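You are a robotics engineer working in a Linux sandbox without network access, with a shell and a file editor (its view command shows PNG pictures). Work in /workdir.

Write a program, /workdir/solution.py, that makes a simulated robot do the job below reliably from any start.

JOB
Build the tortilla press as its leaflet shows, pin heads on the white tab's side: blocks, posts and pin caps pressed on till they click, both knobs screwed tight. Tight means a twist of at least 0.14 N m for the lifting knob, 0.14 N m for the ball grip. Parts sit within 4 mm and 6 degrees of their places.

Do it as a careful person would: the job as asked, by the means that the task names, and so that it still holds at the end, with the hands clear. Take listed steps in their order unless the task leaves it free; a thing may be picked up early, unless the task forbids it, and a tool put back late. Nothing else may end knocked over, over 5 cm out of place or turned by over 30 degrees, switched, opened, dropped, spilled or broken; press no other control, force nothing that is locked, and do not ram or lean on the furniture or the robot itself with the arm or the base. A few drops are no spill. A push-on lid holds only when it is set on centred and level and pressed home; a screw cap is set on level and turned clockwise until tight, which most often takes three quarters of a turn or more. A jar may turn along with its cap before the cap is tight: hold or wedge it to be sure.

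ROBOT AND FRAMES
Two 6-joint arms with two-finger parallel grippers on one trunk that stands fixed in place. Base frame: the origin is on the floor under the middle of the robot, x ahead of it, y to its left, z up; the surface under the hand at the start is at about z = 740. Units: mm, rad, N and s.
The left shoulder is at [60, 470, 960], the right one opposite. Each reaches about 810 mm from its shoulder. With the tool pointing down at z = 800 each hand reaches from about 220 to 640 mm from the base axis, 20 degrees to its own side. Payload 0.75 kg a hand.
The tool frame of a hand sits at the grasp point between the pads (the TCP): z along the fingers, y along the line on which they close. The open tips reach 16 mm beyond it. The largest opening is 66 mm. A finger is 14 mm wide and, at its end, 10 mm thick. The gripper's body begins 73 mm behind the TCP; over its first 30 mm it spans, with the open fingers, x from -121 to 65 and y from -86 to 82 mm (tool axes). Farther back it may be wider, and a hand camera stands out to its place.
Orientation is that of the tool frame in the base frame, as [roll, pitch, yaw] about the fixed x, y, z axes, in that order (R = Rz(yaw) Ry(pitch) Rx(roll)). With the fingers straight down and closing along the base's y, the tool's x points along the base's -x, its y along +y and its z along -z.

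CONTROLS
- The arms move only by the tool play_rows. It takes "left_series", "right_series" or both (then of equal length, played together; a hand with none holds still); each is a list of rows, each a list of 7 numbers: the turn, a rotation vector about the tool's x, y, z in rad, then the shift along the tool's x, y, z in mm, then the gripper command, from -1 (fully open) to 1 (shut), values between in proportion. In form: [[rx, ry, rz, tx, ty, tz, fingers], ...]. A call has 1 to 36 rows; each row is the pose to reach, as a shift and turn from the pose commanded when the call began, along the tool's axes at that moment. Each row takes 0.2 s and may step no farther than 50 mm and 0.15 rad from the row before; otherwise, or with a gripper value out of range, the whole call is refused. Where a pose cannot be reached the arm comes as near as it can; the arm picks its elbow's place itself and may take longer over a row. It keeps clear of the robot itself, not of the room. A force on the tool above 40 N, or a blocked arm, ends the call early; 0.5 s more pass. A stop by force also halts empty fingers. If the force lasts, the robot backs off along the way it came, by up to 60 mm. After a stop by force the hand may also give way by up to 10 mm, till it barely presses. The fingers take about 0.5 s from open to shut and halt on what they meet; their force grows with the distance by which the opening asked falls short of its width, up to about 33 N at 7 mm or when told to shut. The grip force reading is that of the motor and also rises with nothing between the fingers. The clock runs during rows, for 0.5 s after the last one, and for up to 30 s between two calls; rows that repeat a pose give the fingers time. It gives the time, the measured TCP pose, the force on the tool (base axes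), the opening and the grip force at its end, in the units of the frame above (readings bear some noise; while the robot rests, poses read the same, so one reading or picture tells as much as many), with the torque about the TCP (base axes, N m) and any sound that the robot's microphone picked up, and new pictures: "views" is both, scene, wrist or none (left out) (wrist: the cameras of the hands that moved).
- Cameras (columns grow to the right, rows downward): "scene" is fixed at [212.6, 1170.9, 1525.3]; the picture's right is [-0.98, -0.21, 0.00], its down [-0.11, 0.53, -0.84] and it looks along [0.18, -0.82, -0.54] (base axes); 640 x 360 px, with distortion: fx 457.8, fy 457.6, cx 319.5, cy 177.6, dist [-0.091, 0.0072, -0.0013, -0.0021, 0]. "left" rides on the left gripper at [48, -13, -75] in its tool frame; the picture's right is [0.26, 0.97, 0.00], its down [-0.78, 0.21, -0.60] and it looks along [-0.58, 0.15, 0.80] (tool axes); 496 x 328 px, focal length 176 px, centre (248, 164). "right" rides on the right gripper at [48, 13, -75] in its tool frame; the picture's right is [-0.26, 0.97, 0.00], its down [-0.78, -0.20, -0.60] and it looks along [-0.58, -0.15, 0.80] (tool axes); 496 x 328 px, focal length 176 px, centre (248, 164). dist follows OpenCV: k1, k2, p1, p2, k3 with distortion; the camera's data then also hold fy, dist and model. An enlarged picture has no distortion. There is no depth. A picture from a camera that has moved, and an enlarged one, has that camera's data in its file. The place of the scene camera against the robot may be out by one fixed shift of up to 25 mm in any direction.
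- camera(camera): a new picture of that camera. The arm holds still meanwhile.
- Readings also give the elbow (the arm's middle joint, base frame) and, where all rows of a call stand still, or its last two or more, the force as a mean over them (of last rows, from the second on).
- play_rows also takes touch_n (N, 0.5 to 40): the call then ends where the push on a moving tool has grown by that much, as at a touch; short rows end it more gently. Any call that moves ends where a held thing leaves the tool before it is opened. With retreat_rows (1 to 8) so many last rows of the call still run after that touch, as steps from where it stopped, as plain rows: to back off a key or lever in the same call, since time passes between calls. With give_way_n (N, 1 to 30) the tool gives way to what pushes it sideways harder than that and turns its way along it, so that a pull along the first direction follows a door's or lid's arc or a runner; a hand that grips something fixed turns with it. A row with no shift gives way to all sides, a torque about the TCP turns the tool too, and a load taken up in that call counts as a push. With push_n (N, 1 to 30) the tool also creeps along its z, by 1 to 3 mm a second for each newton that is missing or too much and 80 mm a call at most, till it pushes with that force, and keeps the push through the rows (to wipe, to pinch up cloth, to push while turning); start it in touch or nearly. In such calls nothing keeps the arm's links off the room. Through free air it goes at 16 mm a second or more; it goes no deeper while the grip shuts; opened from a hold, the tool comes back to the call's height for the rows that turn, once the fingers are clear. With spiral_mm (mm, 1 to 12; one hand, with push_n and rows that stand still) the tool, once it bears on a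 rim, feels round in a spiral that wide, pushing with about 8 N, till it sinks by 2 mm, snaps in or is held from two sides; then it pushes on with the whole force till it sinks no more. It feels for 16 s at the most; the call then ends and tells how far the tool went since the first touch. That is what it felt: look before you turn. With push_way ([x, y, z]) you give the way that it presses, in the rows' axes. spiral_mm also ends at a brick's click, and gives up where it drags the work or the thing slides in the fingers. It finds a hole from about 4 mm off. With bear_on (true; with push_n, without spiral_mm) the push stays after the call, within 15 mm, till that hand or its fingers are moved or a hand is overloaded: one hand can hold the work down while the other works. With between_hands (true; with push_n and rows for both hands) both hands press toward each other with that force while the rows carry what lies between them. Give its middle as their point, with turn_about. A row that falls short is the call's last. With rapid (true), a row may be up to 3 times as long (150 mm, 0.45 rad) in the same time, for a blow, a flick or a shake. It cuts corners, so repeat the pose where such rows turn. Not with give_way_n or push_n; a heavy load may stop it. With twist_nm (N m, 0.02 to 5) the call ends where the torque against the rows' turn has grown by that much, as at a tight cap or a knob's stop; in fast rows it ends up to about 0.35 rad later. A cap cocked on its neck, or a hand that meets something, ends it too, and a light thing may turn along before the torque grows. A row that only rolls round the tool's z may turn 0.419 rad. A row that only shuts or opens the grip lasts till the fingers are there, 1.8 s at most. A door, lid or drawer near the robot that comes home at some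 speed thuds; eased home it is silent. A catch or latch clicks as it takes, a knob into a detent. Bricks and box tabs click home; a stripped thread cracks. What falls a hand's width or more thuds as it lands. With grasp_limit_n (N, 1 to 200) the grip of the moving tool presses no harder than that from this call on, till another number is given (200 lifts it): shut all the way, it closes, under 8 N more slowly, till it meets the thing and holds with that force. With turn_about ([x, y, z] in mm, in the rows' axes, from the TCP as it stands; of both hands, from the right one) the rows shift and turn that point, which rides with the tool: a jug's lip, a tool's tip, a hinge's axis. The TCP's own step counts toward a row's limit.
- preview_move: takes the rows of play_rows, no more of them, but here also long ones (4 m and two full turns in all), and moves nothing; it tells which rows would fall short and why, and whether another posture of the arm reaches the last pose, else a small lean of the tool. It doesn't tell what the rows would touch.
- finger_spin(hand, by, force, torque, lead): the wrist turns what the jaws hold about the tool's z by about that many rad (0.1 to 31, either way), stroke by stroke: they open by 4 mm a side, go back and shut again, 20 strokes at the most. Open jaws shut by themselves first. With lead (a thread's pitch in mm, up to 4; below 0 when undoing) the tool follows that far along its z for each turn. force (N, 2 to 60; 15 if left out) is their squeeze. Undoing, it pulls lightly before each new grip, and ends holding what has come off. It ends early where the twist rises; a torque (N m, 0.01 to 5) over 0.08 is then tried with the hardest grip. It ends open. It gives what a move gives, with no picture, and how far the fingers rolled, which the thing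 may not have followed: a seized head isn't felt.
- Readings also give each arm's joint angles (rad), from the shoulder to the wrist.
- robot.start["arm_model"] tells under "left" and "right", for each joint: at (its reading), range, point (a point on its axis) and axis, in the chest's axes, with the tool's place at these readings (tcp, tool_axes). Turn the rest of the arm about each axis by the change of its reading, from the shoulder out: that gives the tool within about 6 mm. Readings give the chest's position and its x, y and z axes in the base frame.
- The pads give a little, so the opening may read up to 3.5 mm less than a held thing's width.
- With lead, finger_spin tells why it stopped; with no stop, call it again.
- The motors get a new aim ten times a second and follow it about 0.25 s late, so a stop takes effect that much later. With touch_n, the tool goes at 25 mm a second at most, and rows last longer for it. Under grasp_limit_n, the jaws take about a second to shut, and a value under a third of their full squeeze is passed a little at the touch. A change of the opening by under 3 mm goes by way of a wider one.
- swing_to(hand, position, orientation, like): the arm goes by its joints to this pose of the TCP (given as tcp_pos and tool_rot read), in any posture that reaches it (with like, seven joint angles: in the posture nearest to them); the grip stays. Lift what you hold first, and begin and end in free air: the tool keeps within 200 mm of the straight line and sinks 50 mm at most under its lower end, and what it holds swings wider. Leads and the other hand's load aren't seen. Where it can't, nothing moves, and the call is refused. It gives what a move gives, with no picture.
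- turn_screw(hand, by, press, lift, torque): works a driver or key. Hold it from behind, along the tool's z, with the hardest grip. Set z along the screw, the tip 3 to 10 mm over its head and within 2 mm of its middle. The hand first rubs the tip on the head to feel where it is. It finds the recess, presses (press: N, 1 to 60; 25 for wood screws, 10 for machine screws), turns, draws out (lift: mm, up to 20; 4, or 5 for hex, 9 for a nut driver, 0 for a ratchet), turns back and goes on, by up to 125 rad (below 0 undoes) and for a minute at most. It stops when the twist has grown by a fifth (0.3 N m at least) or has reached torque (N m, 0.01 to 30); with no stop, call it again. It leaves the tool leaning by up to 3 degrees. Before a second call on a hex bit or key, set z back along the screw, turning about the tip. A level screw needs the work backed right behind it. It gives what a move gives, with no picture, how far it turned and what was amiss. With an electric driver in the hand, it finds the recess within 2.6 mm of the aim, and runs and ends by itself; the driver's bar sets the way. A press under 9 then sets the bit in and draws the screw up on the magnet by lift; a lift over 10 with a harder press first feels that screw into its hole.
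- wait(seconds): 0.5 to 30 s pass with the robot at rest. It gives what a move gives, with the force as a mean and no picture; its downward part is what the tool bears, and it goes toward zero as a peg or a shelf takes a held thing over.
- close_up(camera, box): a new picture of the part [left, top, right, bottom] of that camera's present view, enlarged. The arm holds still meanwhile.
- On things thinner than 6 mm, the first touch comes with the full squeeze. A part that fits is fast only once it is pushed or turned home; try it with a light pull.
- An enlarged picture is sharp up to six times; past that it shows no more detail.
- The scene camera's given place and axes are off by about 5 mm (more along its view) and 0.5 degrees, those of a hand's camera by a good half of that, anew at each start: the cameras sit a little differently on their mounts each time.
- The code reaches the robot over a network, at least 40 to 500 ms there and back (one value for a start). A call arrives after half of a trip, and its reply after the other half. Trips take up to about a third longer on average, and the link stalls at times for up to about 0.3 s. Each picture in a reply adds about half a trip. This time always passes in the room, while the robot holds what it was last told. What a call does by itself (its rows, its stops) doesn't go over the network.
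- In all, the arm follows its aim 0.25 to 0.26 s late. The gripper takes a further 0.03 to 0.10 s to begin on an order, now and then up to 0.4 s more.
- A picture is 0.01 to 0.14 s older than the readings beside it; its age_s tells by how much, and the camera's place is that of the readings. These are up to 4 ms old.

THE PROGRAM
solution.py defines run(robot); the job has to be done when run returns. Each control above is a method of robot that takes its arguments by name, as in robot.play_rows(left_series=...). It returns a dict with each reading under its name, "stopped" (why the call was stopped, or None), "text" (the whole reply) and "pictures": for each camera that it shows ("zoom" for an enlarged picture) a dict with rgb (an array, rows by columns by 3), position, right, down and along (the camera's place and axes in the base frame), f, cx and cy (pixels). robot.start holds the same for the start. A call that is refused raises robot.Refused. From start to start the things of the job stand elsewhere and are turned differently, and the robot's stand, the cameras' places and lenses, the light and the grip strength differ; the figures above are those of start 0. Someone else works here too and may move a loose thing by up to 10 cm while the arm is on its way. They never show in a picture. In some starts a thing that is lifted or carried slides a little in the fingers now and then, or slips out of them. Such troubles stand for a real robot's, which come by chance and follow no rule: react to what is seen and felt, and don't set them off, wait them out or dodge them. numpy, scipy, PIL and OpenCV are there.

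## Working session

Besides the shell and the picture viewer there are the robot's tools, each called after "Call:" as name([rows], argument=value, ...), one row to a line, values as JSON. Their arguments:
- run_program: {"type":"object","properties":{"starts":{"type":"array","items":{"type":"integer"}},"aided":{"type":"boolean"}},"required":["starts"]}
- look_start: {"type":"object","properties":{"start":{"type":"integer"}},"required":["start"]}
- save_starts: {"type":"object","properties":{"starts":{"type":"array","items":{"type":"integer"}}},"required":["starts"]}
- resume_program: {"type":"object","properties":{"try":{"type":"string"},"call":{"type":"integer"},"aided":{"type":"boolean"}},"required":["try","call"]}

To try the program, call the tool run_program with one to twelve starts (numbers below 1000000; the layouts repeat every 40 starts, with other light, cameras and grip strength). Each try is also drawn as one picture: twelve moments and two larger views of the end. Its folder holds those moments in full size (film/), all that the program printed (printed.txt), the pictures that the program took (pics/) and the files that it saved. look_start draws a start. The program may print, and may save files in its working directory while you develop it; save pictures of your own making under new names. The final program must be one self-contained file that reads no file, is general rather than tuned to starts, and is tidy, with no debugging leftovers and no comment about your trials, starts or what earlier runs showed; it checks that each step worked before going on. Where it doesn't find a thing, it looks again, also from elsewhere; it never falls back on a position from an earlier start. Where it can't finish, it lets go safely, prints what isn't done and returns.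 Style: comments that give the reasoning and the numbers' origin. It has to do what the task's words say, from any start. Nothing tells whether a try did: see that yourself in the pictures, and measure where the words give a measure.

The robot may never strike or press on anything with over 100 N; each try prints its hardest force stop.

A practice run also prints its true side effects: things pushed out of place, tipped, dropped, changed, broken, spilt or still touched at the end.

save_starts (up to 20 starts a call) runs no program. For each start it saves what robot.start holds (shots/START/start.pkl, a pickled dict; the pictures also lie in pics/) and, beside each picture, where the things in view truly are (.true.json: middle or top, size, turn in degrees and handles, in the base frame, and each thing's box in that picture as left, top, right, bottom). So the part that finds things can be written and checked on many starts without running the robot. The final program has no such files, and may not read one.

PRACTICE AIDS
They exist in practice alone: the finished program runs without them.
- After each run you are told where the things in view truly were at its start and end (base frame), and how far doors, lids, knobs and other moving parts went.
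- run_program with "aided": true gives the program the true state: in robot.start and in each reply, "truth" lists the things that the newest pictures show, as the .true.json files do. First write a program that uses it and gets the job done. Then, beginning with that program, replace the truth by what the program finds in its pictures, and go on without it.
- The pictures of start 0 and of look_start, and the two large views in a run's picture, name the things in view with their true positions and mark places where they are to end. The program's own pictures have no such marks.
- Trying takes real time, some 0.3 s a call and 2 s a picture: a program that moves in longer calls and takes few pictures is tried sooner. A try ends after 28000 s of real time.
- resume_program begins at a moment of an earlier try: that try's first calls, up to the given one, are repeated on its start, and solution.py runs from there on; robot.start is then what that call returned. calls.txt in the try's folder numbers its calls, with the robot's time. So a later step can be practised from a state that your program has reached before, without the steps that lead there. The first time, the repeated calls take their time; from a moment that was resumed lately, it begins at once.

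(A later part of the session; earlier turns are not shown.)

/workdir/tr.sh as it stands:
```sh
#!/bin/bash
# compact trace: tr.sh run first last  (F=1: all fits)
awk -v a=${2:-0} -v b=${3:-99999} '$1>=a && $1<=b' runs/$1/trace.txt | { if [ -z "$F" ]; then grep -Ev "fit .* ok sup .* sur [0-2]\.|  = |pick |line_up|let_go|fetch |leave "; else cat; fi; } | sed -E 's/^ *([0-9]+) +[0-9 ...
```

```bash
cd /workdir; cat src/f_world.py; cat src/k_job.py
```

```text
# ----------------------------------------------------------------------------------------------
# The room: what is in the way, and what the cameras see of it
# ----------------------------------------------------------------------------------------------
FOREARM_SHAPE = Shape([box((-35, 35), (-35, 35), (-30, FOREARM))], margin=5)


def gap_between(shape, pose, others, enough):
    """The clearance between a shape and others, or enough."""
    points = apply(pose, shape.skin)
    low, high = points.min(0), points.max(0)
    for other, other_pose in others:
        middle = apply(other_pose, other.middle)
        if enough > 0 and np.linalg.norm(middle - middle.clip(low, high)) < other.reach + enough:
            enough = other.distance(apply(inv(other_pose), points), enough)
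            enough = shape.distance(apply(inv(pose) @ other_pose, other.skin), enough)
    return enough


def nearest(shape, pose, others, enough):
    """The same, with the table among the others."""
    return gap_between(shape, pose, others, min(enough, (shape.skin @ pose[2, :3]).min() + pose[2, 3] - TABLE))


def least_support(thing):
    """True fits have a support of 0.62 and more, false ones up to 0.57. A pin's long, bright shank
    shows its edges less well, but on the press only its ends are seen."""
    return 0.35 if thing.kind in PIN_LENGTH and thing.root.kind != "base" else 0.58


class World:
    def __init__(self, robot):
        self.link, self.belief, self.things = Link(robot), Belief(), []
        self.corner = np.full(2, np.inf)   # of the table, nearest and farthest right, once it has been seen
        self.arms = self.link.arms = [Arm(self.link, self.belief, self.corner, side, robot.start) for side in ("left", "right")]

    def other(self, arm):
        return self.arms[arm is self.arms[0]]

    def all(self, kind):
        return [thing for thing in self.things if thing.kind == kind]

    # Moving about
    def obstacles(self, arm=None, skip=()):
        found = [(thing.shape, thing.pose) for thing in self.things if thing not in skip and not (arm and thing is arm.load)]
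        if arm:
            other = self.other(arm)
            posture = other.true_posture(other.q)
            found += [(hand(round(other.gap)), other.pose), (FOREARM_SHAPE, frame(posture.fore, posture.elbow))]
        return found

    def tops(self, skip, margin):
        """A function that tells how high the things within a margin of points stand. Beyond the
        table's edges, and by the leaflet and the next kit, nothing can be put down."""
        image = np.full((330, 200), TABLE, np.float32)
        pieces = [apply(pose, piece.corners) for shape, pose in self.obstacles(skip=skip) for piece in shape.pieces]
        for corners in sorted(pieces, key=lambda corners: corners[:, 2].max()):
            outline = cv2.convexHull(np.round((corners[:, :2] - (100, -500)) / 4).astype(np.int32))
            cv2.fillConvexPoly(image, outline, float(corners[:, 2].max()))
        image = cv2.dilate(image, cv2.getStructuringElement(cv2.MORPH_ELLIPSE, (margin // 2 + 1,) * 2))

        def tops(points, edges=True):
            cells = np.round((points[..., :2] - (100, -500)) / 4).astype(int).clip(0, (199, 329))
            off = edges & ((points[..., :2] < self.corner + margin + 5) | (points[..., :2] > self.corner + (385, 755))).any(-1)
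            return np.where(off, np.inf, image[cells[..., 1], cells[..., 0]])

        return tops

    def distances(self, things):
        """A function that tells how far points lie from these things, seen from above; negative inside."""
        image = np.ones((660, 400), np.uint8)
        for thing in things:
            outline = cv2.convexHull(np.round((apply(thing.pose, thing.shape.corners)[:, :2] - (100, -500)) / 2).astype(np.int32))
            cv2.fillConvexPoly(image, outline, 0)
        image = 2 * (cv2.distanceTransform(image, cv2.DIST_L2, 5) - cv2.distanceTransform(1 - image, cv2.DIST_L2, 5)).clip(-99, 99)

        def distances(points):
            cells = np.round((points[..., :2] - (100, -500)) / 2).astype(int).clip(0, (399, 659))
            return image[cells[..., 1], cells[..., 0]]

        return distances

    def clearance(self, arm, tools, enough, skip=()):
        """How near the hand and its load come to anything in these poses, or enough."""
        if not arm.has_room(np.array(tools), 10).all():
            return 0.0
        obstacles = self.obstacles(arm, skip)
        for tool in tools:
            enough = nearest(hand(round(max(arm.gap, arm.opening))), tool, obstacles, enough)
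            if arm.load:
                enough = nearest(arm.load.shape, tool @ arm.load.place.value, obstacles, enough)
        return enough

    def travel(self, arm, goal):
        """Up, across by the joints, and down; no higher than is needed to pass 20 mm clear of
        everything, so that a part that slips has no long fall."""
        start = arm.pose
        lowest = min(start[2, 3], goal[2, 3])
        for height in np.arange(lowest, max(lowest + 1, TABLE + 300), 20):
            first, last = arm.raised(start, height), arm.raised(goal, height)
            a, b = arm.solve(first), arm.solve(last)
            coarse = [arm.pose_at(q) for q in np.linspace(a, b, 9)]
            steps = np.array([difference(*pair) for pair in zip(coarse, coarse[1:])]).reshape(8, 2, 3)
            count = int(8 * (np.linalg.norm(steps, axis=2) / [44, 0.135]).max()) + 1
            if self.clearance(arm, [arm.pose_at(q) for q in np.linspace(a, b, 2 * count + 1)], 20) >= 20:
                break
        path = [arm.q] + ([] if first is start else arm.line(first, 200, ease=False))
        path += list(np.linspace(a, b, count + 1)[1:])
        path += [] if last is goal else arm.line(goal, 200, ease=False, start=last)
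        # Shorter steps at the end, so that the arm doesn't swing past the goal.
        arm.follow(path[1:-1] + [path[-2] + share * (path[-1] - path[-2]) for share in (0.6, 0.9, 1.0)])
        arm.take_stock()

    def park(self, arm):
        goal = frame(DOWN, (330, 440 * arm.sign, TABLE + 270))
        if np.linalg.norm(arm.pose[:3, 3] - goal[:3, 3]) > 50:
            self.travel(arm, goal)

    # Seeing
    def blockers(self, arm, thing):
        back = inv(arm.eye)
        others = self.obstacles(arm, [thing])
        if arm.load not in (None, thing):
            others.append((arm.load.shape, arm.load.pose))
        return [(fingers(round(arm.gap)), inv(arm.mount.value))] + [(shape, back @ pose) for shape, pose in others]

    def expect(self, arm, thing):
        """Where a thing should show in the camera's frame, the rates, and how sure that is. Its edges
        show within 0.15 mm of where they are, or 0.5 mm on steel, and its distance within 0.6 %."""
        guess, rates = relative(arm.known_eye(), thing.known())
        blur, sight = 0.5 if thing.kind in PIN_LENGTH else 0.15, np.r_[inv(guess)[:3, 3] - thing.shape.middle, 0, 0, 0]
        own = spread_of(blur / 2, blur / thing.shape.reach / DEG) + 0.006 ** 2 * np.outer(sight, sight)
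        return guess, rates, self.belief.spread(rates) + own

    def frame_up(self, arm, thing, start=None):
        """A picture of what can be seen of a thing."""
        guess, _, spread = self.expect(arm, thing)
        if start is not None:
            guess, spread = inv(arm.eye) @ start, spread_of(1, 1)
        outline = Outline(arm.lens, thing.shape, guess, self.blockers(arm, thing), spacing=2)
        points = apply(arm.eye @ guess, outline.points if len(outline.points) > 3 else thing.shape.corners)
        return arm.shoot(points, 4 + 2.5 * np.sqrt(np.trace(spread[:3, :3]) / 2))

    def see(self, arm, thing, start=None):
        """Finds a thing near where it is expected, or near a start, and learns from it."""
        picture = self.frame_up(arm, thing, start)
        guess, rates, spread = self.expect(arm, thing)
        fitting = functools.partial(Fit, [picture], thing.shape, guess, spread, self.blockers(arm, thing))
        # Stronger edges nearby can draw a wide search off, most of all from the dark plate on the dark
        # base. So narrow searches are made too.
        starts = [guess]
        if thing.kind in HINGED and isinstance(thing.holder, Thing):
            starts = [guess @ swung(thing.kind, degrees) for degrees in np.arange(-4.5, 5, 1.5)]
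        elif thing.kind == "ball" and thing is arm.load and arm.fitting:
            # Only its neck shows how it has rolled between the pads.
            starts += [guess @ shift(z=BALL) @ turn(tilt) @ shift(z=-BALL) for tilt in (*ring(9 * DEG, 6), *ring(18 * DEG, 9))]
        fits = [fitting(start if start is None else inv(arm.eye) @ start)] + [fitting(pose, near=True) for pose in starts]
        fit = max(fits, key=lambda fit: fit.merit)
        found = fit.support >= least_support(thing) and fit.surprise < 5.5
        if found:
            self.belief.settle(rates, spread, own_difference(guess, fit.pose), fit.spread)
        return found

    def best_of(self, arm, thing, shape, picture, guesses, riders=(), unlikely=()):
        """Of several (pose in the room, spread) guesses for a thing, the one that fits best: its
        index and its fit. A few edges fit anywhere, so they count for less. Riders only hide it.
        A guess whose index is among the unlikely has to fit clearly better than the others."""
        back, blockers = inv(arm.eye), self.blockers(arm, thing)
        fits = [Fit([picture], shape, back @ pose, spread,
                    blockers + [(part.shape, back @ pose @ inv(thing.pose) @ part.pose) for part in riders])
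                for pose, spread in guesses]
        for fit in fits:
            fit.support *= min(fit.count / 40, 1) * (fit.surprise < 5.5)
        return max(enumerate(fits), key=lambda entry: entry[1].merit * (0.88 if entry[0] in unlikely else 1))

    def reverses(self, arm, thing):
        """But for its holes, a block or post looks the same end for end. If they show that it lies the
        other way round than was thought, this takes note and says so."""
        flip = shift(*2 * thing.shape.middle) @ turn(np.pi * X)
        guesses = [(pose, spread_of(0.5, 1)) for pose in (thing.pose, thing.pose @ flip)]
        flipped, _ = self.best_of(arm, thing, thing.shape, self.frame_up(arm, thing), guesses, unlikely=[1])
        if flipped:
            thing.place.follow(thing.place.value @ flip, carry(flip) @ thing.place.rates)
        return flipped

    def in_sight(self, arm, thing):
        """How many mm of a thing's edges the camera should see."""
        outline = Outline(arm.lens, thing.shape, self.expect(arm, thing)[0], self.blockers(arm, thing), most=2000)
        return np.sum(4 / outline.scale)

    def find_fingers(self, arm):
        """The fingertips in the picture tell how the camera sits on the hand."""
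        shape = fingers(round(arm.gap))
        picture = arm.shoot(apply(arm.pose, [(0, side * (arm.gap / 2 + 8), 8) for side in (1, -1)]), 12)
        guess, rates = relative(arm.known_eye(), arm.known())
        spread = self.belief.spread(rates) + spread_of(0.3, 0.1)
        fit = Fit([picture], shape, guess, spread)
        if fit.support > 0.6:
            self.belief.settle(rates, spread, own_difference(guess, fit.pose), fit.spread)
        return fit.support > 0.6

    def overlook(self, target, distance, arms, heading=0.0):
        """Brings a camera to where it has a point in the open band above the fingers, and gives its
        arm. If it can, it looks from the robot's side, or from so many degrees round from there."""
        views = []
        for arm, yaw, lean in itertools.product(arms, range(-180, 180, 20), (0, 10, 20, 32, 44, -12, -24)):
            R = rot((heading + yaw) * DEG * Z) @ DOWN @ rot(-lean * DEG * Y)
            sight = np.array([-np.sin(13 * DEG), 0, np.cos(13 * DEG)])
            tool = frame(R, target - R @ (arm.mount.value[:3, 3] + distance * sight))
            views.append((arm.effort(tool) + abs(yaw) / 60 + (lean / 30) ** 2, arm, tool))
        for cost, arm, tool in sorted(views, key=lambda view: view[0]):
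            if np.isfinite(cost) and nearest(hand(OPEN), tool, self.obstacles(), 25) >= 25:
                self.park(self.other(arm))
                arm.opening = OPEN
                self.travel(arm, tool)
                return arm
        return None
# ----------------------------------------------------------------------------------------------
# The job, in the leaflet's order
# ----------------------------------------------------------------------------------------------
FIRM = 22.0      # in N. Blocks and posts click at 4 to 12 N; a hand presses with nearly 4 N for each mm.
LET_GO = 18.0    # once its tip is in the last hole, a held pin binds; it is let go so many mm short of home


class Job:
    def __init__(self, robot):
        self.world = World(robot)
        self.hands, self.finder, self.link = Hands(self.world), Finder(self.world), self.world.link
        self.planner, self.base = self.hands.planner, self.finder.base
        # The parts that have clicked home, by their seat; pins that are home and knobs that are tight.
        self.uprights, self.caps, self.fast = {}, {}, set()
        self.surveyed = self.pressed = self.straight = self.upset = False
        self.lost, self.slides = [], 0

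    def to_do(self):
        """The steps that are not done yet: what each is called, its method and its arguments."""
        steps = [(self.surveyed, "find the parts", self.survey)]
        steps += [(k in self.uprights, f"press {kind} {k % 2 + 1} on", self.upright, k) for k, (kind, _) in enumerate(UPRIGHT_SEATS)]
        steps += [(self.fitted("disc"), "lay the disc in", self.disc),
                  (self.fitted("plate"), "lay the plate on", self.plate),
                  (self.fitted("long pin") in self.fast, "push the long pin in", self.pin, "plate"),
                  (self.fitted("knob") in self.fast, "screw the lifting knob tight", self.knob, "knob", "plate"),
                  (self.fitted("lever"), "lay the lever between the posts", self.lever),
                  (self.fitted("short pin") in self.fast, "push the short pin in", self.pin, "lever")]
        steps += [(len(self.caps) > k, f"press cap {k + 1} on", self.cap) for k in range(2)]
        steps += [(self.fitted("ball") in self.fast, "screw the ball grip tight", self.knob, "ball", "lever"),
                  (self.pressed and not self.clicks_short(), "make sure of the blocks and posts", self.press_again),
                  (self.straight, "set plate and lever straight", self.finish)]
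        return [step for done, *step in steps if not done]

    def run(self):
        failures = collections.Counter()
        while self.to_do():
            name, step, *arguments = self.to_do()[0]
            if failures[name] >= 8:
                break
            try:
                if self.upset:
                    self.recover()
                elif self.clicks_short():
< truncated lines 260-426 >
...turn apply(inv(HINGED[kind].seat) @ self.fitted(kind).place.value, point) - point

    # Steps 2 to 4, and 7
    def upright(self, k):
        hands, base, (kind, seat) = self.hands, self.base, UPRIGHT_SEATS[k]
        arm, seat = self.bring(kind, base, seat)
        fitting, before, down = Fitting(arm, base, seat, DOWEL), self.link.snaps, False
        hands.line_up(fitting)
        try:
            hands.enter(fitting, 6)
            for short in (-4.5, -7.5):
                if self.link.snaps == before and arm.force[2] < FIRM:
                    arm.glide(fitting.tool(short), 20)
            if self.link.snaps == before:
                hands.look_at(fitting, touched=True)
                # The microphone can miss a click. The count is one short then, so all are pressed again.
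                down = fitting.short() < 2 and arm.force[2] > 18
        finally:
            if arm.load and (down or self.link.snaps > before):
                self.uprights[k], fitting.part.holder, arm.held, arm.load = fitting.part, base, None, None
                fitting.part.place.reset(seat, 0 * np.eye(6))
                self.mount()
        if k not in self.uprights:
            raise Trouble(f"the {kind} doesn't click home")
        arm.set_fingers(arm.gap + 8)
        hands.rise(arm)

    def disc(self):
        hands, base = self.hands, self.base
        arm, seat = self.bring("disc", base, DISC_SEAT)
        fitting = Fitting(arm, base, seat, 3)
        hands.line_up(fitting)
        arm.close_in(fitting.tool(7), fitting.way, 0.9, fitting.nose, tries=4)
        arm.glide(fitting.tool(-1), 20)
        # The recess is only 1.3 mm wider than the disc: rubbed round in it, the disc drops in.
        hands.rub(fitting, 9 * [-1.5], ring(2.2, 8)[:, :2])
        hands.leave(fitting)
        if np.linalg.norm(fitting.miss()[:2]) > 2.5:
            fitting.part.ride_on(None)
            raise Trouble("the disc is not in its recess")

    def plate(self):
        hands, base = self.hands, self.base
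        arm, seat = self.bring("plate", base, PLATE_SEAT)
        # The plate's back edge is only 4 mm from the blocks, so it comes down farther from them.
        fitting = Fitting(arm, base, seat, 24, HINGED["plate"].hole)
        fitting.aside = np.array([-14.0, 0])
        hands.line_up(fitting, 45)
        fitting.aside = np.array([-1.5, 0])
        hands.enter(fitting, 8, (3, 1.5), sway=2.5)
        hands.lay_down(fitting)

    def lever(self):
        hands, base = self.hands, self.base
        self.straighten("plate", 2.5)
        arm, seat = self.bring("lever", base, LEVER_SEAT)
        fitting = Fitting(arm, base, seat, 25, HINGED["lever"].hole)
        hands.line_up(fitting)
        hands.enter(fitting, 10, (3, 1))
        hands.lay_down(fitting)

    def straighten(self, kind, across, along=np.inf):
        """Brings the tail of the plate or the lever within so many mm of its place across the press,
        and its hole along the press. Fingers that are far from the hole set it straightest."""
        part, (_, hole, tail, _) = self.fitted(kind), HINGED[kind]
        for _ in range(3):
            off = self.offset(kind, hole)[0]
            if abs(off) < along and abs(self.offset(kind, tail)[1]) < across:
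                return
            take = cheapest(Hold(take.cost - take.grip.cost / 2 + 200 / abs(take.grip.pose[0, 3] - hole[0]), take.arm, take.grip)
                            for take in self.planner.takes(part))
            if take.arm is None:
                raise Trouble(f"no hand can take hold of the {kind}")
            self.hands.centre(part, take, -off * (abs(off) > along / 2))

    # Steps 5 and 8
    def pin(self, hinged):
        kind = HINGED[hinged].pin
        if not self.fitted(kind):
            # The hand has to be as far out as the pin is long. That is at the end of its reach if the tab faces away.
            task = Placing(self.planner, self.loose(kind)[0], PIN_SEATS[kind] @ shift(z=-LET_GO), (LET_GO - PIN_LENGTH[kind] - 8) * Y)
            if self.slide_press([task]):
                return
            # The pin's tip is chamfered by 1.3 mm and has 0.85 mm of play in each hole.
            self.straighten(hinged, 5, 1.6)
            self.thread(task, self.offset(hinged, HINGED[hinged].hole)[0])
        if not self.clicks_short():
            self.push_home(self.fitted(kind))
            self.review()
            self.fast.add(self.fitted(kind))

    def thread(self, task, offset):
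        """Leads a pin through its three holes. offset is how far the middle one lies off along x."""
        hands, base, pin = self.hands, self.base, task.part
        home, length = PIN_SEATS[pin.kind], PIN_LENGTH[pin.kind]
        arm, seat = hands.fetch(pin, base, task.puts(base.pose))
        fitting = Fitting(arm, base, seat @ shift(z=LET_GO), length, (0, 0, length), Z)
        hands.line_up(fitting)
        hands.enter(fitting, 8, (2, 2))
        aside, wiggles = fitting.aside, list(ring(1.8, 7, 0, 14 * np.pi / 3)[:, :2])
        middle, short = np.clip(offset, -0.8, 0.8) * seat[0, :2], fitting.short()

        def leave():
            pin.holder = base
            pin.place.reset(home @ shift(0, 0.8, -short), spread_of([0.5, 0.3, 2], [0.4, 0.5, 0.1]))

        def far_enough():
            """If something has popped loose, it goes only as far as it must to lie safely."""
            return 2 * LET_GO if self.clicks_short() else LET_GO + 3

        try:
            while short > far_enough():
                arm.glide(fitting.tool(max(short - 11, LET_GO)), 20)
                hands.see_work(arm, base, touched=True)
                before, short = short, fitting.short()
                fitting.aside = (aside + middle) * short / length
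                if short > max(before - 5, far_enough()):
                    if not wiggles:
                        raise Trouble(f"the {pin.kind} sticks")
                    fitting.aside = fitting.aside + wiggles.pop()
                    arm.glide(fitting.tool(short + 4), 20)
                    short = fitting.short()
        except Trouble:
            # A pin that slips from the fingers now stays in its holes.
            if not arm.held:
                leave()
            raise
        hands.let_go(arm, base, 6)
        leave()
        hands.rise(arm)

    def push_home(self, pin):
        """With the shut fingers, and gently: 3 N sideways can pop a post off."""
        hands, base, seat = self.hands, self.base, PIN_SEATS[pin.kind]
        for tries in range(4):
            short = -(inv(seat) @ pin.place.value)[2, 3]
            prod = self.planner.prod(pin, base.pose @ seat, self.world.arms)
            prod.pose = prod.pose @ shift(z=-short)
            arm, past = prod.arm, hands.reach(prod, base, Y)
            arm.glide(past(short + 0.5 + tries), 20)
            arm.glide(past(short - 12))
            pin.place.value = seat
            hands.rise(arm, 40)
            arm.opening = 50.0
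            hands.rise(arm, 20)
            if self.find_pin(arm, pin) < 2.5:
                return
        raise Trouble(f"the {pin.kind} doesn't go home")

    def find_pin(self, arm, pin):
        """The gap at a pin's head, seen from where the hand is or else from other sides."""
        head = apply(self.base.pose @ PIN_SEATS[pin.kind], -HEAD * Z)
        others = (self.world.overlook(head, 170, self.world.arms, heading) for heading in (0, 110, -110))
        for arm in filter(None, itertools.chain([arm], others)):
            self.hands.see_work(arm, self.base, touched=True)
            gap = self.gap_at_head(arm, pin)
            if np.isfinite(gap):
                return gap
        pin.ride_on(None)
        raise Trouble(f"the {pin.kind} is not in its holes", lost=pin)

    # Steps 6 and 10
    def knob(self, kind, hinged):
        hands, host, seat, height = self.hands, self.fitted(hinged), shift(*STUDS[kind]), PITCH * THREADS[kind]
        if not self.fitted(kind):
            if kind == "knob":
                # Askew, the plate would leave the fingers no room beside the posts.
                self.straighten(hinged, 3.5)
            elif self.slide_press(self.crowning()):
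                return
            arm, turned = self.bring(kind, host, seat)
            fitting = Fitting(arm, host, turned, STUD)
            hands.line_up(fitting)
            hands.enter(fitting, 6)
            # It stays on only if it bears on the thread's start when it is let go.
            for past in (1.5, 2.5, 3.5):
                arm.glide(fitting.tool(height - past), 20)
                if fitting.short() > height - past + 1.2 and arm.force[2] > 5:
                    break
            hands.let_go(arm, host, 9)
            fitting.part.turned = 0.0
            hands.rise(arm)
            shake(host)
        part = self.fitted(kind)
        part.place.reset(seat @ shift(z=max(height - PITCH * part.turned / (2 * np.pi), 0)), spread_of([0.3, 0.3, 1.5], 0.1))
        try:
            arm = hands.screw(part)
        finally:
            shake(host)
        part.place.reset(seat @ shift(z=1), spread_of([0.3, 0.3, 2.5], 0.1))
        hands.rise(arm)
        hands.see_work(arm, host, touched=True)
        hands.spot(arm, part)
        if part.place.value[2, 3] > seat[2, 3] + 3:
            raise Trouble(f"the {kind} is stiff but not down")
        self.fast.add(part)
        self.review()

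    def crowning(self):
        return [Placing(self.planner, ball, LEVER_SEAT @ shift(*LEVER_STUD), 40 * Z) for ball in self.loose("ball")]

    # Step 9
    def slide_press(self, tasks):
        """Slides the press to where the hands can do the first of these tasks, and tells whether it did.
        That shakes its parts, so the step begins anew. After two slides it is tried as the press stands."""
        plan = self.planner.slide(self.base, tasks) if self.slides < 2 else None
        self.slides = self.slides + 1 if plan else 0
        if plan is None:
            return False
        prods, way, hemmed_in = plan
        rims = np.vstack([apply(pose, PRESS_RIM[:, :3]) for pose in way])
        fingers_on_way = [(hand(0), pose @ prod.grip.pose) for pose in way for prod in prods]
        with self.base.supposed_at(way[-1]):
            puts = {task.part: task.puts(way[-1]) for task in tasks}
        for part in [part for kind in GRIPS for part in self.loose(kind)]:
            room = min(self.world.distances([part])(rims).min(), gap_between(part.shape, part.pose, fingers_on_way, 15))
            if part in hemmed_in or room < 15 and not part.holder:
                self.hands.move_aside(part, self.base, puts.get(part, []), [(pose[:3, 3], 185) for pose in way[::4]])
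        for prod in prods:
            prod.pose = self.base.pose
        self.hands.slide(self.base, prods, way)
        self.review()
        if np.linalg.norm(difference(self.base.pose, way[-1]) * [1, 1, 0, 0, 0, 150]) < 15:
            self.slides = 2
        return True

    def cap(self):
        hands, base, cap = self.hands, self.base, self.loose("cap")[0]
        # Askew, they would leave the fingers no room beside the long pin's end.
        self.straighten("plate", 3.5)
        self.straighten("lever", 4.5)
        # The pin that lies best between the arms comes first.
        pins = sorted((self.fitted(kind) for kind in PIN_LENGTH if kind not in self.caps), key=lambda pin: abs(pin.middle[1]))
        tasks = [Capping(self.planner, pin, part) for pin, part in zip(pins, self.loose("cap"))]
        if self.slide_press(tasks + self.crowning()):
            return
        pin, kind = pins[0], pins[0].kind
        clicks = self.link.most = self.link.clicks
        arm, seat = hands.fetch(cap, base, tasks[0].puts(base.pose))
        # The pin lies 0.8 mm under the holes' middle. The cap goes 9 mm onto it, but the pin can give way
        # by 2.5 mm: the other hand stays that far from its head, or it would pop the post off.
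        fitting, on = Fitting(arm, base, moved(seat, -0.8 * Z), 9 - 2.5), False
        hands.line_up(fitting)
        prod = self.planner.prod(pin, base.pose @ PIN_SEATS[kind], [self.world.other(arm)], [(hand(21), fitting.tool(0))])
        backer, past = prod.arm, hands.reach(prod, base, Y, alone=False)
        try:
            backer.glide(past(-2.5), 20)
            hands.enter(fitting, 5, (1.6, 1.6))
            on = self.pinch(fitting, backer, past, clicks)
        finally:
            # Drawn off again, a cap that may be on would take the pin and the post along.
            if arm.load and (on or self.link.most > clicks):
                self.caps[kind] = cap
                cap.holder, arm.held, arm.load = base, None, None
                cap.place.reset(fitting.seat, spread_of(0.7, 0.5))
                arm.set_fingers(arm.gap + 6)
            backer.glide(past(-14))
            hands.rise(backer)
        if kind not in self.caps:
            raise Trouble(f"the cap doesn't click onto the {kind}")
        hands.rise(arm)

    def pinch(self, fitting, backer, past, clicks):
        """Both hands lean on the pin harder and harder, till there are more clicks than before. Tells
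        whether the cap is on. Till it clicks, mostly under 4 N, it stands 4 mm farther out; the hands
        share that, so that neither cap nor head bears on the wood."""
        arm, link, snaps, ahead, out = fitting.arm, self.link, self.link.snaps, -1.5, 0.0
        for force in (2, 3, 4, 6, 9, 13, 17, 21):
            # After a pop, a snap may be the post's, so the cap gets enough to be sure.
            if link.most > clicks or link.snaps > snaps and force > 13:
                break
            link.play({arm: arm.leaning(fitting.tool(1), force * fitting.way),
                       backer: backer.leaning(past(ahead), -force * fitting.way, yielding=True)})
            out = (backer.pose - past(0))[:3, 3] @ fitting.way
            ahead = min(ahead + np.clip(0.7 * (out - 2), -1.5, 1.5), 1.5)
        # If no click was heard, the hands' distance tells: it is 9 mm more with the cap stuck on the pin's tip.
        on = link.snaps > snaps or fitting.short() + out < 5
        link.play({each: each.leaning(each.pose, 0 * X, yielding=True) for each in (arm, backer)})
        return on

    def finish(self):
        """Plate and lever can swing by some degrees on their pins. The lever lies on the plate, so
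        it is set straight last."""
        for kind in HINGED:
            self.review()
            self.straighten(kind, 2.5)
        self.review()
        for kind in HINGED:
            if abs(self.offset(kind, HINGED[kind].tail)[1]) > 3.5:
                raise Trouble(f"the {kind} doesn't stay straight")
        self.straight = True


def run(robot):
    job = Job(robot)
    try:
        job.run()
    finally:
        job.stand_clear()
    if job.link.cracked:
        print("Something cracked on the way.")
    print("Not done: " + "; ".join(name for name, *_ in job.to_do()) if job.to_do() else "The tortilla press is built.")
```

```bash
cd /workdir; sed -n 33,212p src/k_job.py
```

```text
    def run(self):
        failures = collections.Counter()
        while self.to_do():
            name, step, *arguments = self.to_do()[0]
            if failures[name] >= 8:
                break
            try:
                if self.upset:
                    self.recover()
                elif self.clicks_short():
                    self.press_again()
                else:
                    step(*arguments)
            except Exception as trouble:
                print(f"{name}: {trouble}")
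                failures[name] += 1
                self.upset, lost = True, getattr(trouble, "lost", None)
                self.lost += [lost] * (lost not in (None, *self.lost))
                for arm in self.world.arms:
                    arm.setbacks += [arm.pose] * int(arm.pose[2, 3] < TABLE + 150)

    def stand_clear(self):
        for arm in sorted(self.world.arms, key=lambda arm: arm.pose[2, 3]):
            try:
                self.hands.withdraw(arm)
                if arm.load:
                    self.hands.set_down(arm, self.planner.aside(arm, []))
                self.world.park(arm)
            except Exception as trouble:
                print(f"clearing the {arm.side} hand: {trouble}")

    def survey(self):
        self.finder.survey()
        self.surveyed = True

    # Getting over troubles
    def recover(self):
        """Frees both hands and finds out where everything is now."""
        world, hands = self.world, self.hands
        for arm in world.arms:
            hands.withdraw(arm)
        for arm in world.arms:
            if arm.load:
                hands.see_load(arm)
                # What isn't where it was may be anywhere within 100 mm.
                hands.set_down(arm, self.planner.aside(arm, [(thing.middle, thing.shape.reach + 100) for thing in self.lost]))
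        while self.lost:
            thing = self.lost[0]
            if thing in world.things and not self.pinned(thing) and not self.look_again(thing):
                self.fast.discard(thing)
                self.caps = {kind: cap for kind, cap in self.caps.items() if cap is not thing}
                self.finder.lose(thing)
            self.lost.pop(0)
        if self.surveyed:
            self.finder.search(fallen=True)
            self.review()
        self.upset = False

    def look_again(self, thing):
        """Whether a thing shows near its old place from some other side. What was dropped may lie
        any way, and is searched for anew."""
        lowest = apply(thing.pose, thing.shape.corners)[:, 2].min()
        for heading in (0, 110, -110) if thing.holder or lowest < TABLE + 5 else ():
            arm = self.world.overlook(thing.middle, 130 + thing.shape.reach, self.world.arms, heading)
            thing.loosen([3, 3, 1], [0.5, 0.5, 3])
            if arm and thing.holder:
                self.hands.see_work(arm, thing.holder, touched=True)
            if arm and self.world.see(arm, thing):
                return True
            if not thing.holder:
                break
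        return False

    def review(self):
        """Looks at the press from above: at how plate and lever lie on it, and whether a pin that has
        no cap yet has crept out."""
        self.mount()
        arm = self.world.overlook(self.base.middle + 30 * Z, 240, self.world.arms)
        if arm is None:
            raise Trouble("no camera gets above the press")
        self.hands.see_work(arm, self.base, touched=True)
        for part in filter(None, map(self.fitted, HINGED)):
            # One that is pinned and doesn't show is taken to be askew.
            for pose in [part.place.value] + [HINGED[part.kind].seat @ swung(part.kind, degrees) for degrees in (0, 3)]:
                lay(part, pose)
                shake(part)
                if self.world.see(arm, part):
                    break
            else:
                if not self.pinned(part):
                    raise Trouble(f"the {part.kind} is not where it was", lost=part)
        for pin in [pin for pin in self.fast if pin.kind in PIN_LENGTH and pin.kind not in self.caps]:
            if self.gap_at_head(arm, pin) > 4:
                self.fast.remove(pin)
        return arm

    def gap_at_head(self, arm, pin):
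        """How far a pin on the press is from home; nan if it doesn't show anywhere along its holes."""
        world, seat, slack = self.world, PIN_SEATS[pin.kind], spread_of([0.5, 0.3, 4], [0.4, 0.5, 0.1])
        places = [seat @ shift(0, 0.8, -gap) for gap in range(1, 50, 8)]

        def found_near(place):
            """A few edges fit anywhere, also where the head would be sunk in the wood."""
            pin.place.reset(place, slack)
            return world.see(arm, pin) and (inv(seat) @ pin.place.value)[2, 3] < 2.5

        if not found_near(places[0]):
            pin.place.reset(places[0], slack)
            poses = [self.base.pose @ place for place in places]
            picture = arm.shoot(np.vstack([apply(pose, pin.shape.corners) for pose in poses]), 5)
            _, fit = world.best_of(arm, pin, pin.shape, picture, [(pose, world.expect(arm, pin)[2]) for pose in poses])
            along = (inv(poses[0]) @ arm.eye @ fit.pose)[2, 3]
            if fit.support < least_support(pin) or not found_near(places[0] @ shift(z=along)):
                pin.place.reset(places[0], slack)
                return np.nan
        return -(inv(seat) @ pin.place.value)[2, 3]

    def clicks_short(self):
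        return self.link.clicks < len(self.uprights) + len(self.caps)

    def mount(self):
        """Blocks and posts count as pieces of the base and help to find it, unless one may be loose."""
        parts, self.base.shape = list(self.uprights.values()), SHAPES["base"]
        self.world.things = [thing for thing in self.world.things if thing not in parts] + parts * self.clicks_short()
        for part in parts * (not self.clicks_short()):
            self.base.shape = self.base.shape.joined(part.shape, part.place.value)

    def press_again(self):
        """Presses on posts and blocks till what has popped loose is back, or at the end on each of them,
        since the microphone can miss a pop. The posts come first: a knock has most leverage on them."""
        hands, world, link, popped = self.hands, self.world, self.link, self.clicks_short()
        for k in (1 + popped) * sorted(self.uprights, reverse=True):
            part, seat, arm = self.uprights[k], self.uprights[k].place.value, self.review()
            part.place.reset(seat, spread_of([0.5, 0.5, 3], [2, 6, 2]))
            if popped and not (self.pinned(part) or world.see(arm, part)) and world.in_sight(arm, part) > 120:
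                del self.uprights[k]
                part.ride_on(None)
                raise Trouble(f"a {part.kind} has come off", lost=part)
            part.place.reset(seat, 0 * np.eye(6))
            try:
                prod = self.planner.prod(part, part.pose, world.arms)
            except Trouble:
                continue
            past, before = hands.reach(prod, self.base, -Z), link.snaps
            for distance in (4, 7):
                if link.snaps == before and prod.arm.force[2] < FIRM:
                    prod.arm.glide(past(distance), 20)
            hands.rise(prod.arm)
            if popped and not self.clicks_short():
                break
        if popped or not self.clicks_short():
            unexplained, link.clicks = self.clicks_short(), len(self.uprights) + len(self.caps)
            self.pressed, arm = not popped, self.review()
            for cap in self.caps.values() if unexplained else ():
                hands.spot(arm, cap)

    # The parts
    def loose(self, kind):
        """The parts of a kind that are not on the press yet, the nearest first."""
        parts = [part for part in self.world.all(kind) if part.root is not self.base]
        return sorted(parts, key=lambda part: np.linalg.norm(part.middle - self.base.middle))

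    def fitted(self, kind):
        return next((part for part in self.world.all(kind) if part.root is self.base), None)

    def pinned(self, part):
        """Whether a pin or its thread keeps a part on the press."""
        pin = {"plate": "long pin", "block": "long pin", "lever": "short pin", "post": "short pin"}.get(part.kind)
        return self.fitted(pin) is not None or part.turned > 2 * np.pi

    def bring(self, kind, host, seat):
        part = self.loose(kind)[0]
        return self.hands.fetch(part, host, self.planner.puts(part, host.pose @ seat, 40 * Z))

    def offset(self, kind, point):
        """How far a point of the plate or the lever is from its place."""
        return apply(inv(HINGED[kind].seat) @ self.fitted(kind).place.value, point) - point

    # Steps 2 to 4, and 7
```

```bash
cd /workdir; W=200 ./tr.sh 036_start21 205 275 | cut -c1-200; echo; W=200 ./tr.sh 036_start24 200 235 | cut -c1-200
```

```text
205 fingers left 23.5 gap 23.7
206 glide left [358.9 81 870.7] left [1.3 0.8 1.6] F [0.2 -0.3 -5.8] 
206 #### step disc
206 plan disc10 0.4 left width 15 0.0/0 > 0.2/0 [385.6 162.9 759.5] cpu 0.1
206 grasp disc10 Hold
206 travel left [447.3 407.4 817.3]
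209 close_in left [447.1 404.6 785.9] None 1.5/-1.2/0.2 [0.1 -1.5 1.2] F [-1.1 -0.3 2.4]
212 close_in left [447.1 404.6 785.9] None 1.5/0.2/0.2 0.8/0.0/0.3 [-0.4 -0.7 -0] F [0.9 -0.8 3.2]
213 glide left [447.1 404.6 762.9] left [0.2 -0.5 -0.2] F [1.7 -0.8 3.4] 
214 fingers left 0 gap 12.2
215 glide left [446.2 405.4 792.4] left [3.8 -0.8 1.6] F [0.9 0.3 -6.2] 
216 travel left [297.2 170.7 817.2]
220 close_in left [296.8 170.6 792.3] None 1.4/-0.4/0.3 [1.3 0.6 0.3] F [0.3 -0.4 2.7]
222 fit disc FAIL sup 0.51 sur 5.1 det 0.59 n 294 d [-1.5 -0.4 0.7] [0.5 -3.3 -0.2]
225 close_in left [296.8 170.7 795.4] None 1.3/0.6/0.2 0.1/0.6/0.2 [-0.1 -0 -0.6] F [0.6 -1.4 2.4]
226 glide left [296.7 170.8 787.4] left [-0.4 1.9 -2.9] F [-1.3 1.3 10.8] miss [2.2 0.5 1.8] turn [-0.1 -0.2 -0.1]
228 fingers left 20.3 gap 20.3
229 glide left [298.4 168.9 839.5] left [-0.6 0.4 -0] F [-0.2 0.6 -6.1] 
230 glide left [299 168.5 889.5] left [-0.7 -0.1 0.6] F [1.1 0.1 -6.1] 
232 left disc hole [2.1 1.5] tail [3 1.5]
232 #### TROUBLE Trouble('the disc is not in its recess') disc:249
232 recover 
232 withdraw left
233 glide left [298.9 167.5 949.2] left [-0.5 0.5 -1] F [-0.3 -0.1 -5.2] 
233 withdraw right
233 search fallen=True
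233 review 
233 overlook [386.19 162.01 814.69] 240 (left right)
233 travel left [376.2 175.2 975.6]
235 reviewed base [386 161.9] -95.6
235 #### step disc
235 plan disc10 0.5 left width 15 0.2/0 > 0.2/0 [386.1 161.9 759.3] cpu 0.1
235 grasp disc10 Hold
235 travel left [298.9 167.4 837.5]
238 close_in left [299.1 167.6 805.7] None 1.4/-1.1/0.3 [-1.4 0.2 1.1] F [0.7 1.1 2.3]
240 close_in left [299.2 167.4 805.8] None 0.7/0.7/0.3 [-0.7 0.3 -0.7] F [1.7 -1.4 2.7]
241 glide left [299.2 167.4 782.8] left [1.4 0.9 -1.5] F [1 -1.3 3.4] 
242 fingers left 0 gap 12.3
243 glide left [298.2 166.4 813.4] left [0.8 1.7 -0.8] F [1.2 -0.4 -5.8] 
244 travel left [297.2 167.8 817.9]
248 close_in left [296.5 167.8 792.9] None 1.3/-0.1/0.3 [1.1 -0.7 0.1] F [1.6 -1.9 1.8]
251 close_in left [296.6 167.8 788.9] None 0.7/1.7/0.3 [-0.7 0.3 -1.7] F [-0.3 -0.6 1.7]
252 glide left [296.5 167.8 780.9] left [-0.4 -0.1 -0.8] F [-0.4 0.1 4.4] miss [-0 0.4 -0.2] turn [0 -0 -0.1]
254 fingers left 20.1 gap 20.4
255 glide left [298 166.8 831.6] left [-0.1 0.4 0.2] F [0.5 0.2 -5.7] 
256 glide left [298.1 166.5 881.4] left [-0.6 0.9 0.3] F [0 -1 -5] 
258 left disc hole [1.4 0.9] tail [1.5 0.9]
258 #### step plate
258 plan plate9 0.0 left width 30 0.0/0 > 0.0/0 [385.9 161.6 764.3] cpu 0.0
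258 grasp plate9 Hold
258 travel left [321.7 389.2 834]
261 close_in left [321.4 388.8 802.2] None 0.5/-1.2/0.3 [-0.3 -0.3 1.2] F [0.2 -0.6 4.2]
263 close_in left [321.5 388.7 802.2] None 0.2/0.1/0.3 [0 0.2 -0.1] F [-0.2 -0.4 2.6]
264 glide left [321.5 388.7 779.2] left [0.5 -1 -0.7] F [0.7 -0.8 4] 
265 fingers left 0 gap 29.7
266 glide left [320.6 389.9 809.5] left [-2 -0.2 -1.5] F [0.1 -0.3 -10.4] 
267 travel left [388.1 181 881]
269 fit base FAIL sup 0.00 sur 0.0 det 0.00 n 0 d [0 0 0] [0 0 0]
271 close_in left [388 180.9 835.9] None 1.8/3.9/0.9 [-1.6 0.8 -3.9] F [1.8 -0.9 1.6]
272 fit base FAIL sup 0.00 sur 0.0 det 0.00 n 0 d [0 0 0] [0 0 0]
273 enter Fitting 8 (3 1.50) sway=2.50
274 close_in left [386.7 168.5 830.9] None 0.9/1.6/0.2 [-0.8 0.3 -1.6] F [0.4 -0.3 0.3]

200 travel left [584.1 347.6 817.5]
203 close_in left [584.7 345.6 785.4] None 1.5/1.0/0.2 [-0.9 -1.2 -1] F [-4 2 2.9]
205 close_in left [584.5 345.7 785.3] None 0.9/-0.4/0.4 [0.6 -0.7 0.4] F [-0.1 0.6 1.7]
206 glide left [584.5 345.7 762.3] left [3 -1.2 0.6] F [-9.8 2.2 5.1] 
207 fingers left 0 gap 12.0
208 glide left [582.2 346.2 792] left [3.6 -1.5 3.1] F [1.3 -1.3 -6.2] 
209 travel left [309.2 53.8 816.8]
213 close_in left [309.1 53.8 792] None 1.3/0.5/0.2 [1 0.8 -0.5] F [0.9 0.3 2.2]
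216 close_in left [309 53.8 788.1] None 0.6/1.0/0.4 [-0.1 0.5 -1] F [1 -1.2 2.4]
217 glide left [309 53.8 780.1] left [0.1 0.2 -3.8] F [-2.6 4.6 8.7] miss [-0 -0.1 2.6] turn [-0.1 0 0.1]
219 fingers left 20.1 gap 20.4
220 glide left [310.3 52.1 833.7] left [-0.4 -0.7 1.2] F [1.2 -2.6 -5] 
221 glide left [310.8 52.8 882.5] left [0.5 -1.5 0.9] F [1.2 -1.6 -5.2] 
223 left disc hole [2.8 1] tail [2.3 1]
223 #### TROUBLE Trouble('the disc is not in its recess') disc:249
223 recover 
223 withdraw left
224 glide left [310.1 52.9 941] left [-0.4 -0.7 0.2] F [0.4 -1 -5.2] 
224 withdraw right
224 search fallen=True
224 review 
224 overlook [398.8 52.09 814.67] 240 (left right)
224 travel left [392.5 61.6 977.4]
226 reviewed base [398.9 52.6] -93.1
226 #### step disc
226 plan disc10 0.6 left width 15 0.2/0 > 0.2/0 [398.9 52.6 759.3] cpu 0.1
226 grasp disc10 Hold
226 travel left [310.9 54.7 836.9]
228 fit disc ok sup 0.85 sur 3.5 det 0.72 n 271 d [0.9 0.9 1.4] [-0.3 -0.9 0.2]
229 close_in left [311.4 54.2 805.2] None 0.7/-1.6/0.3 [0 -0.7 1.6] F [-0.3 -0.5 1.9]
231 close_in left [311.4 54 805.2] None 1.0/0.4/0.1 [-0.6 -0.8 -0.4] F [1.1 -2.4 3.1]
232 glide left [311.4 54 782.2] left [0.6 -1.3 0.5] F [-2.9 6.7 4.4] 
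233 fingers left 0 gap 12.3
234 glide left [310.4 54.9 811.6] left [1 0.9 0.5] F [0.7 -1.5 -5.9] 
235 travel left [309.7 57.6 816.4]
```

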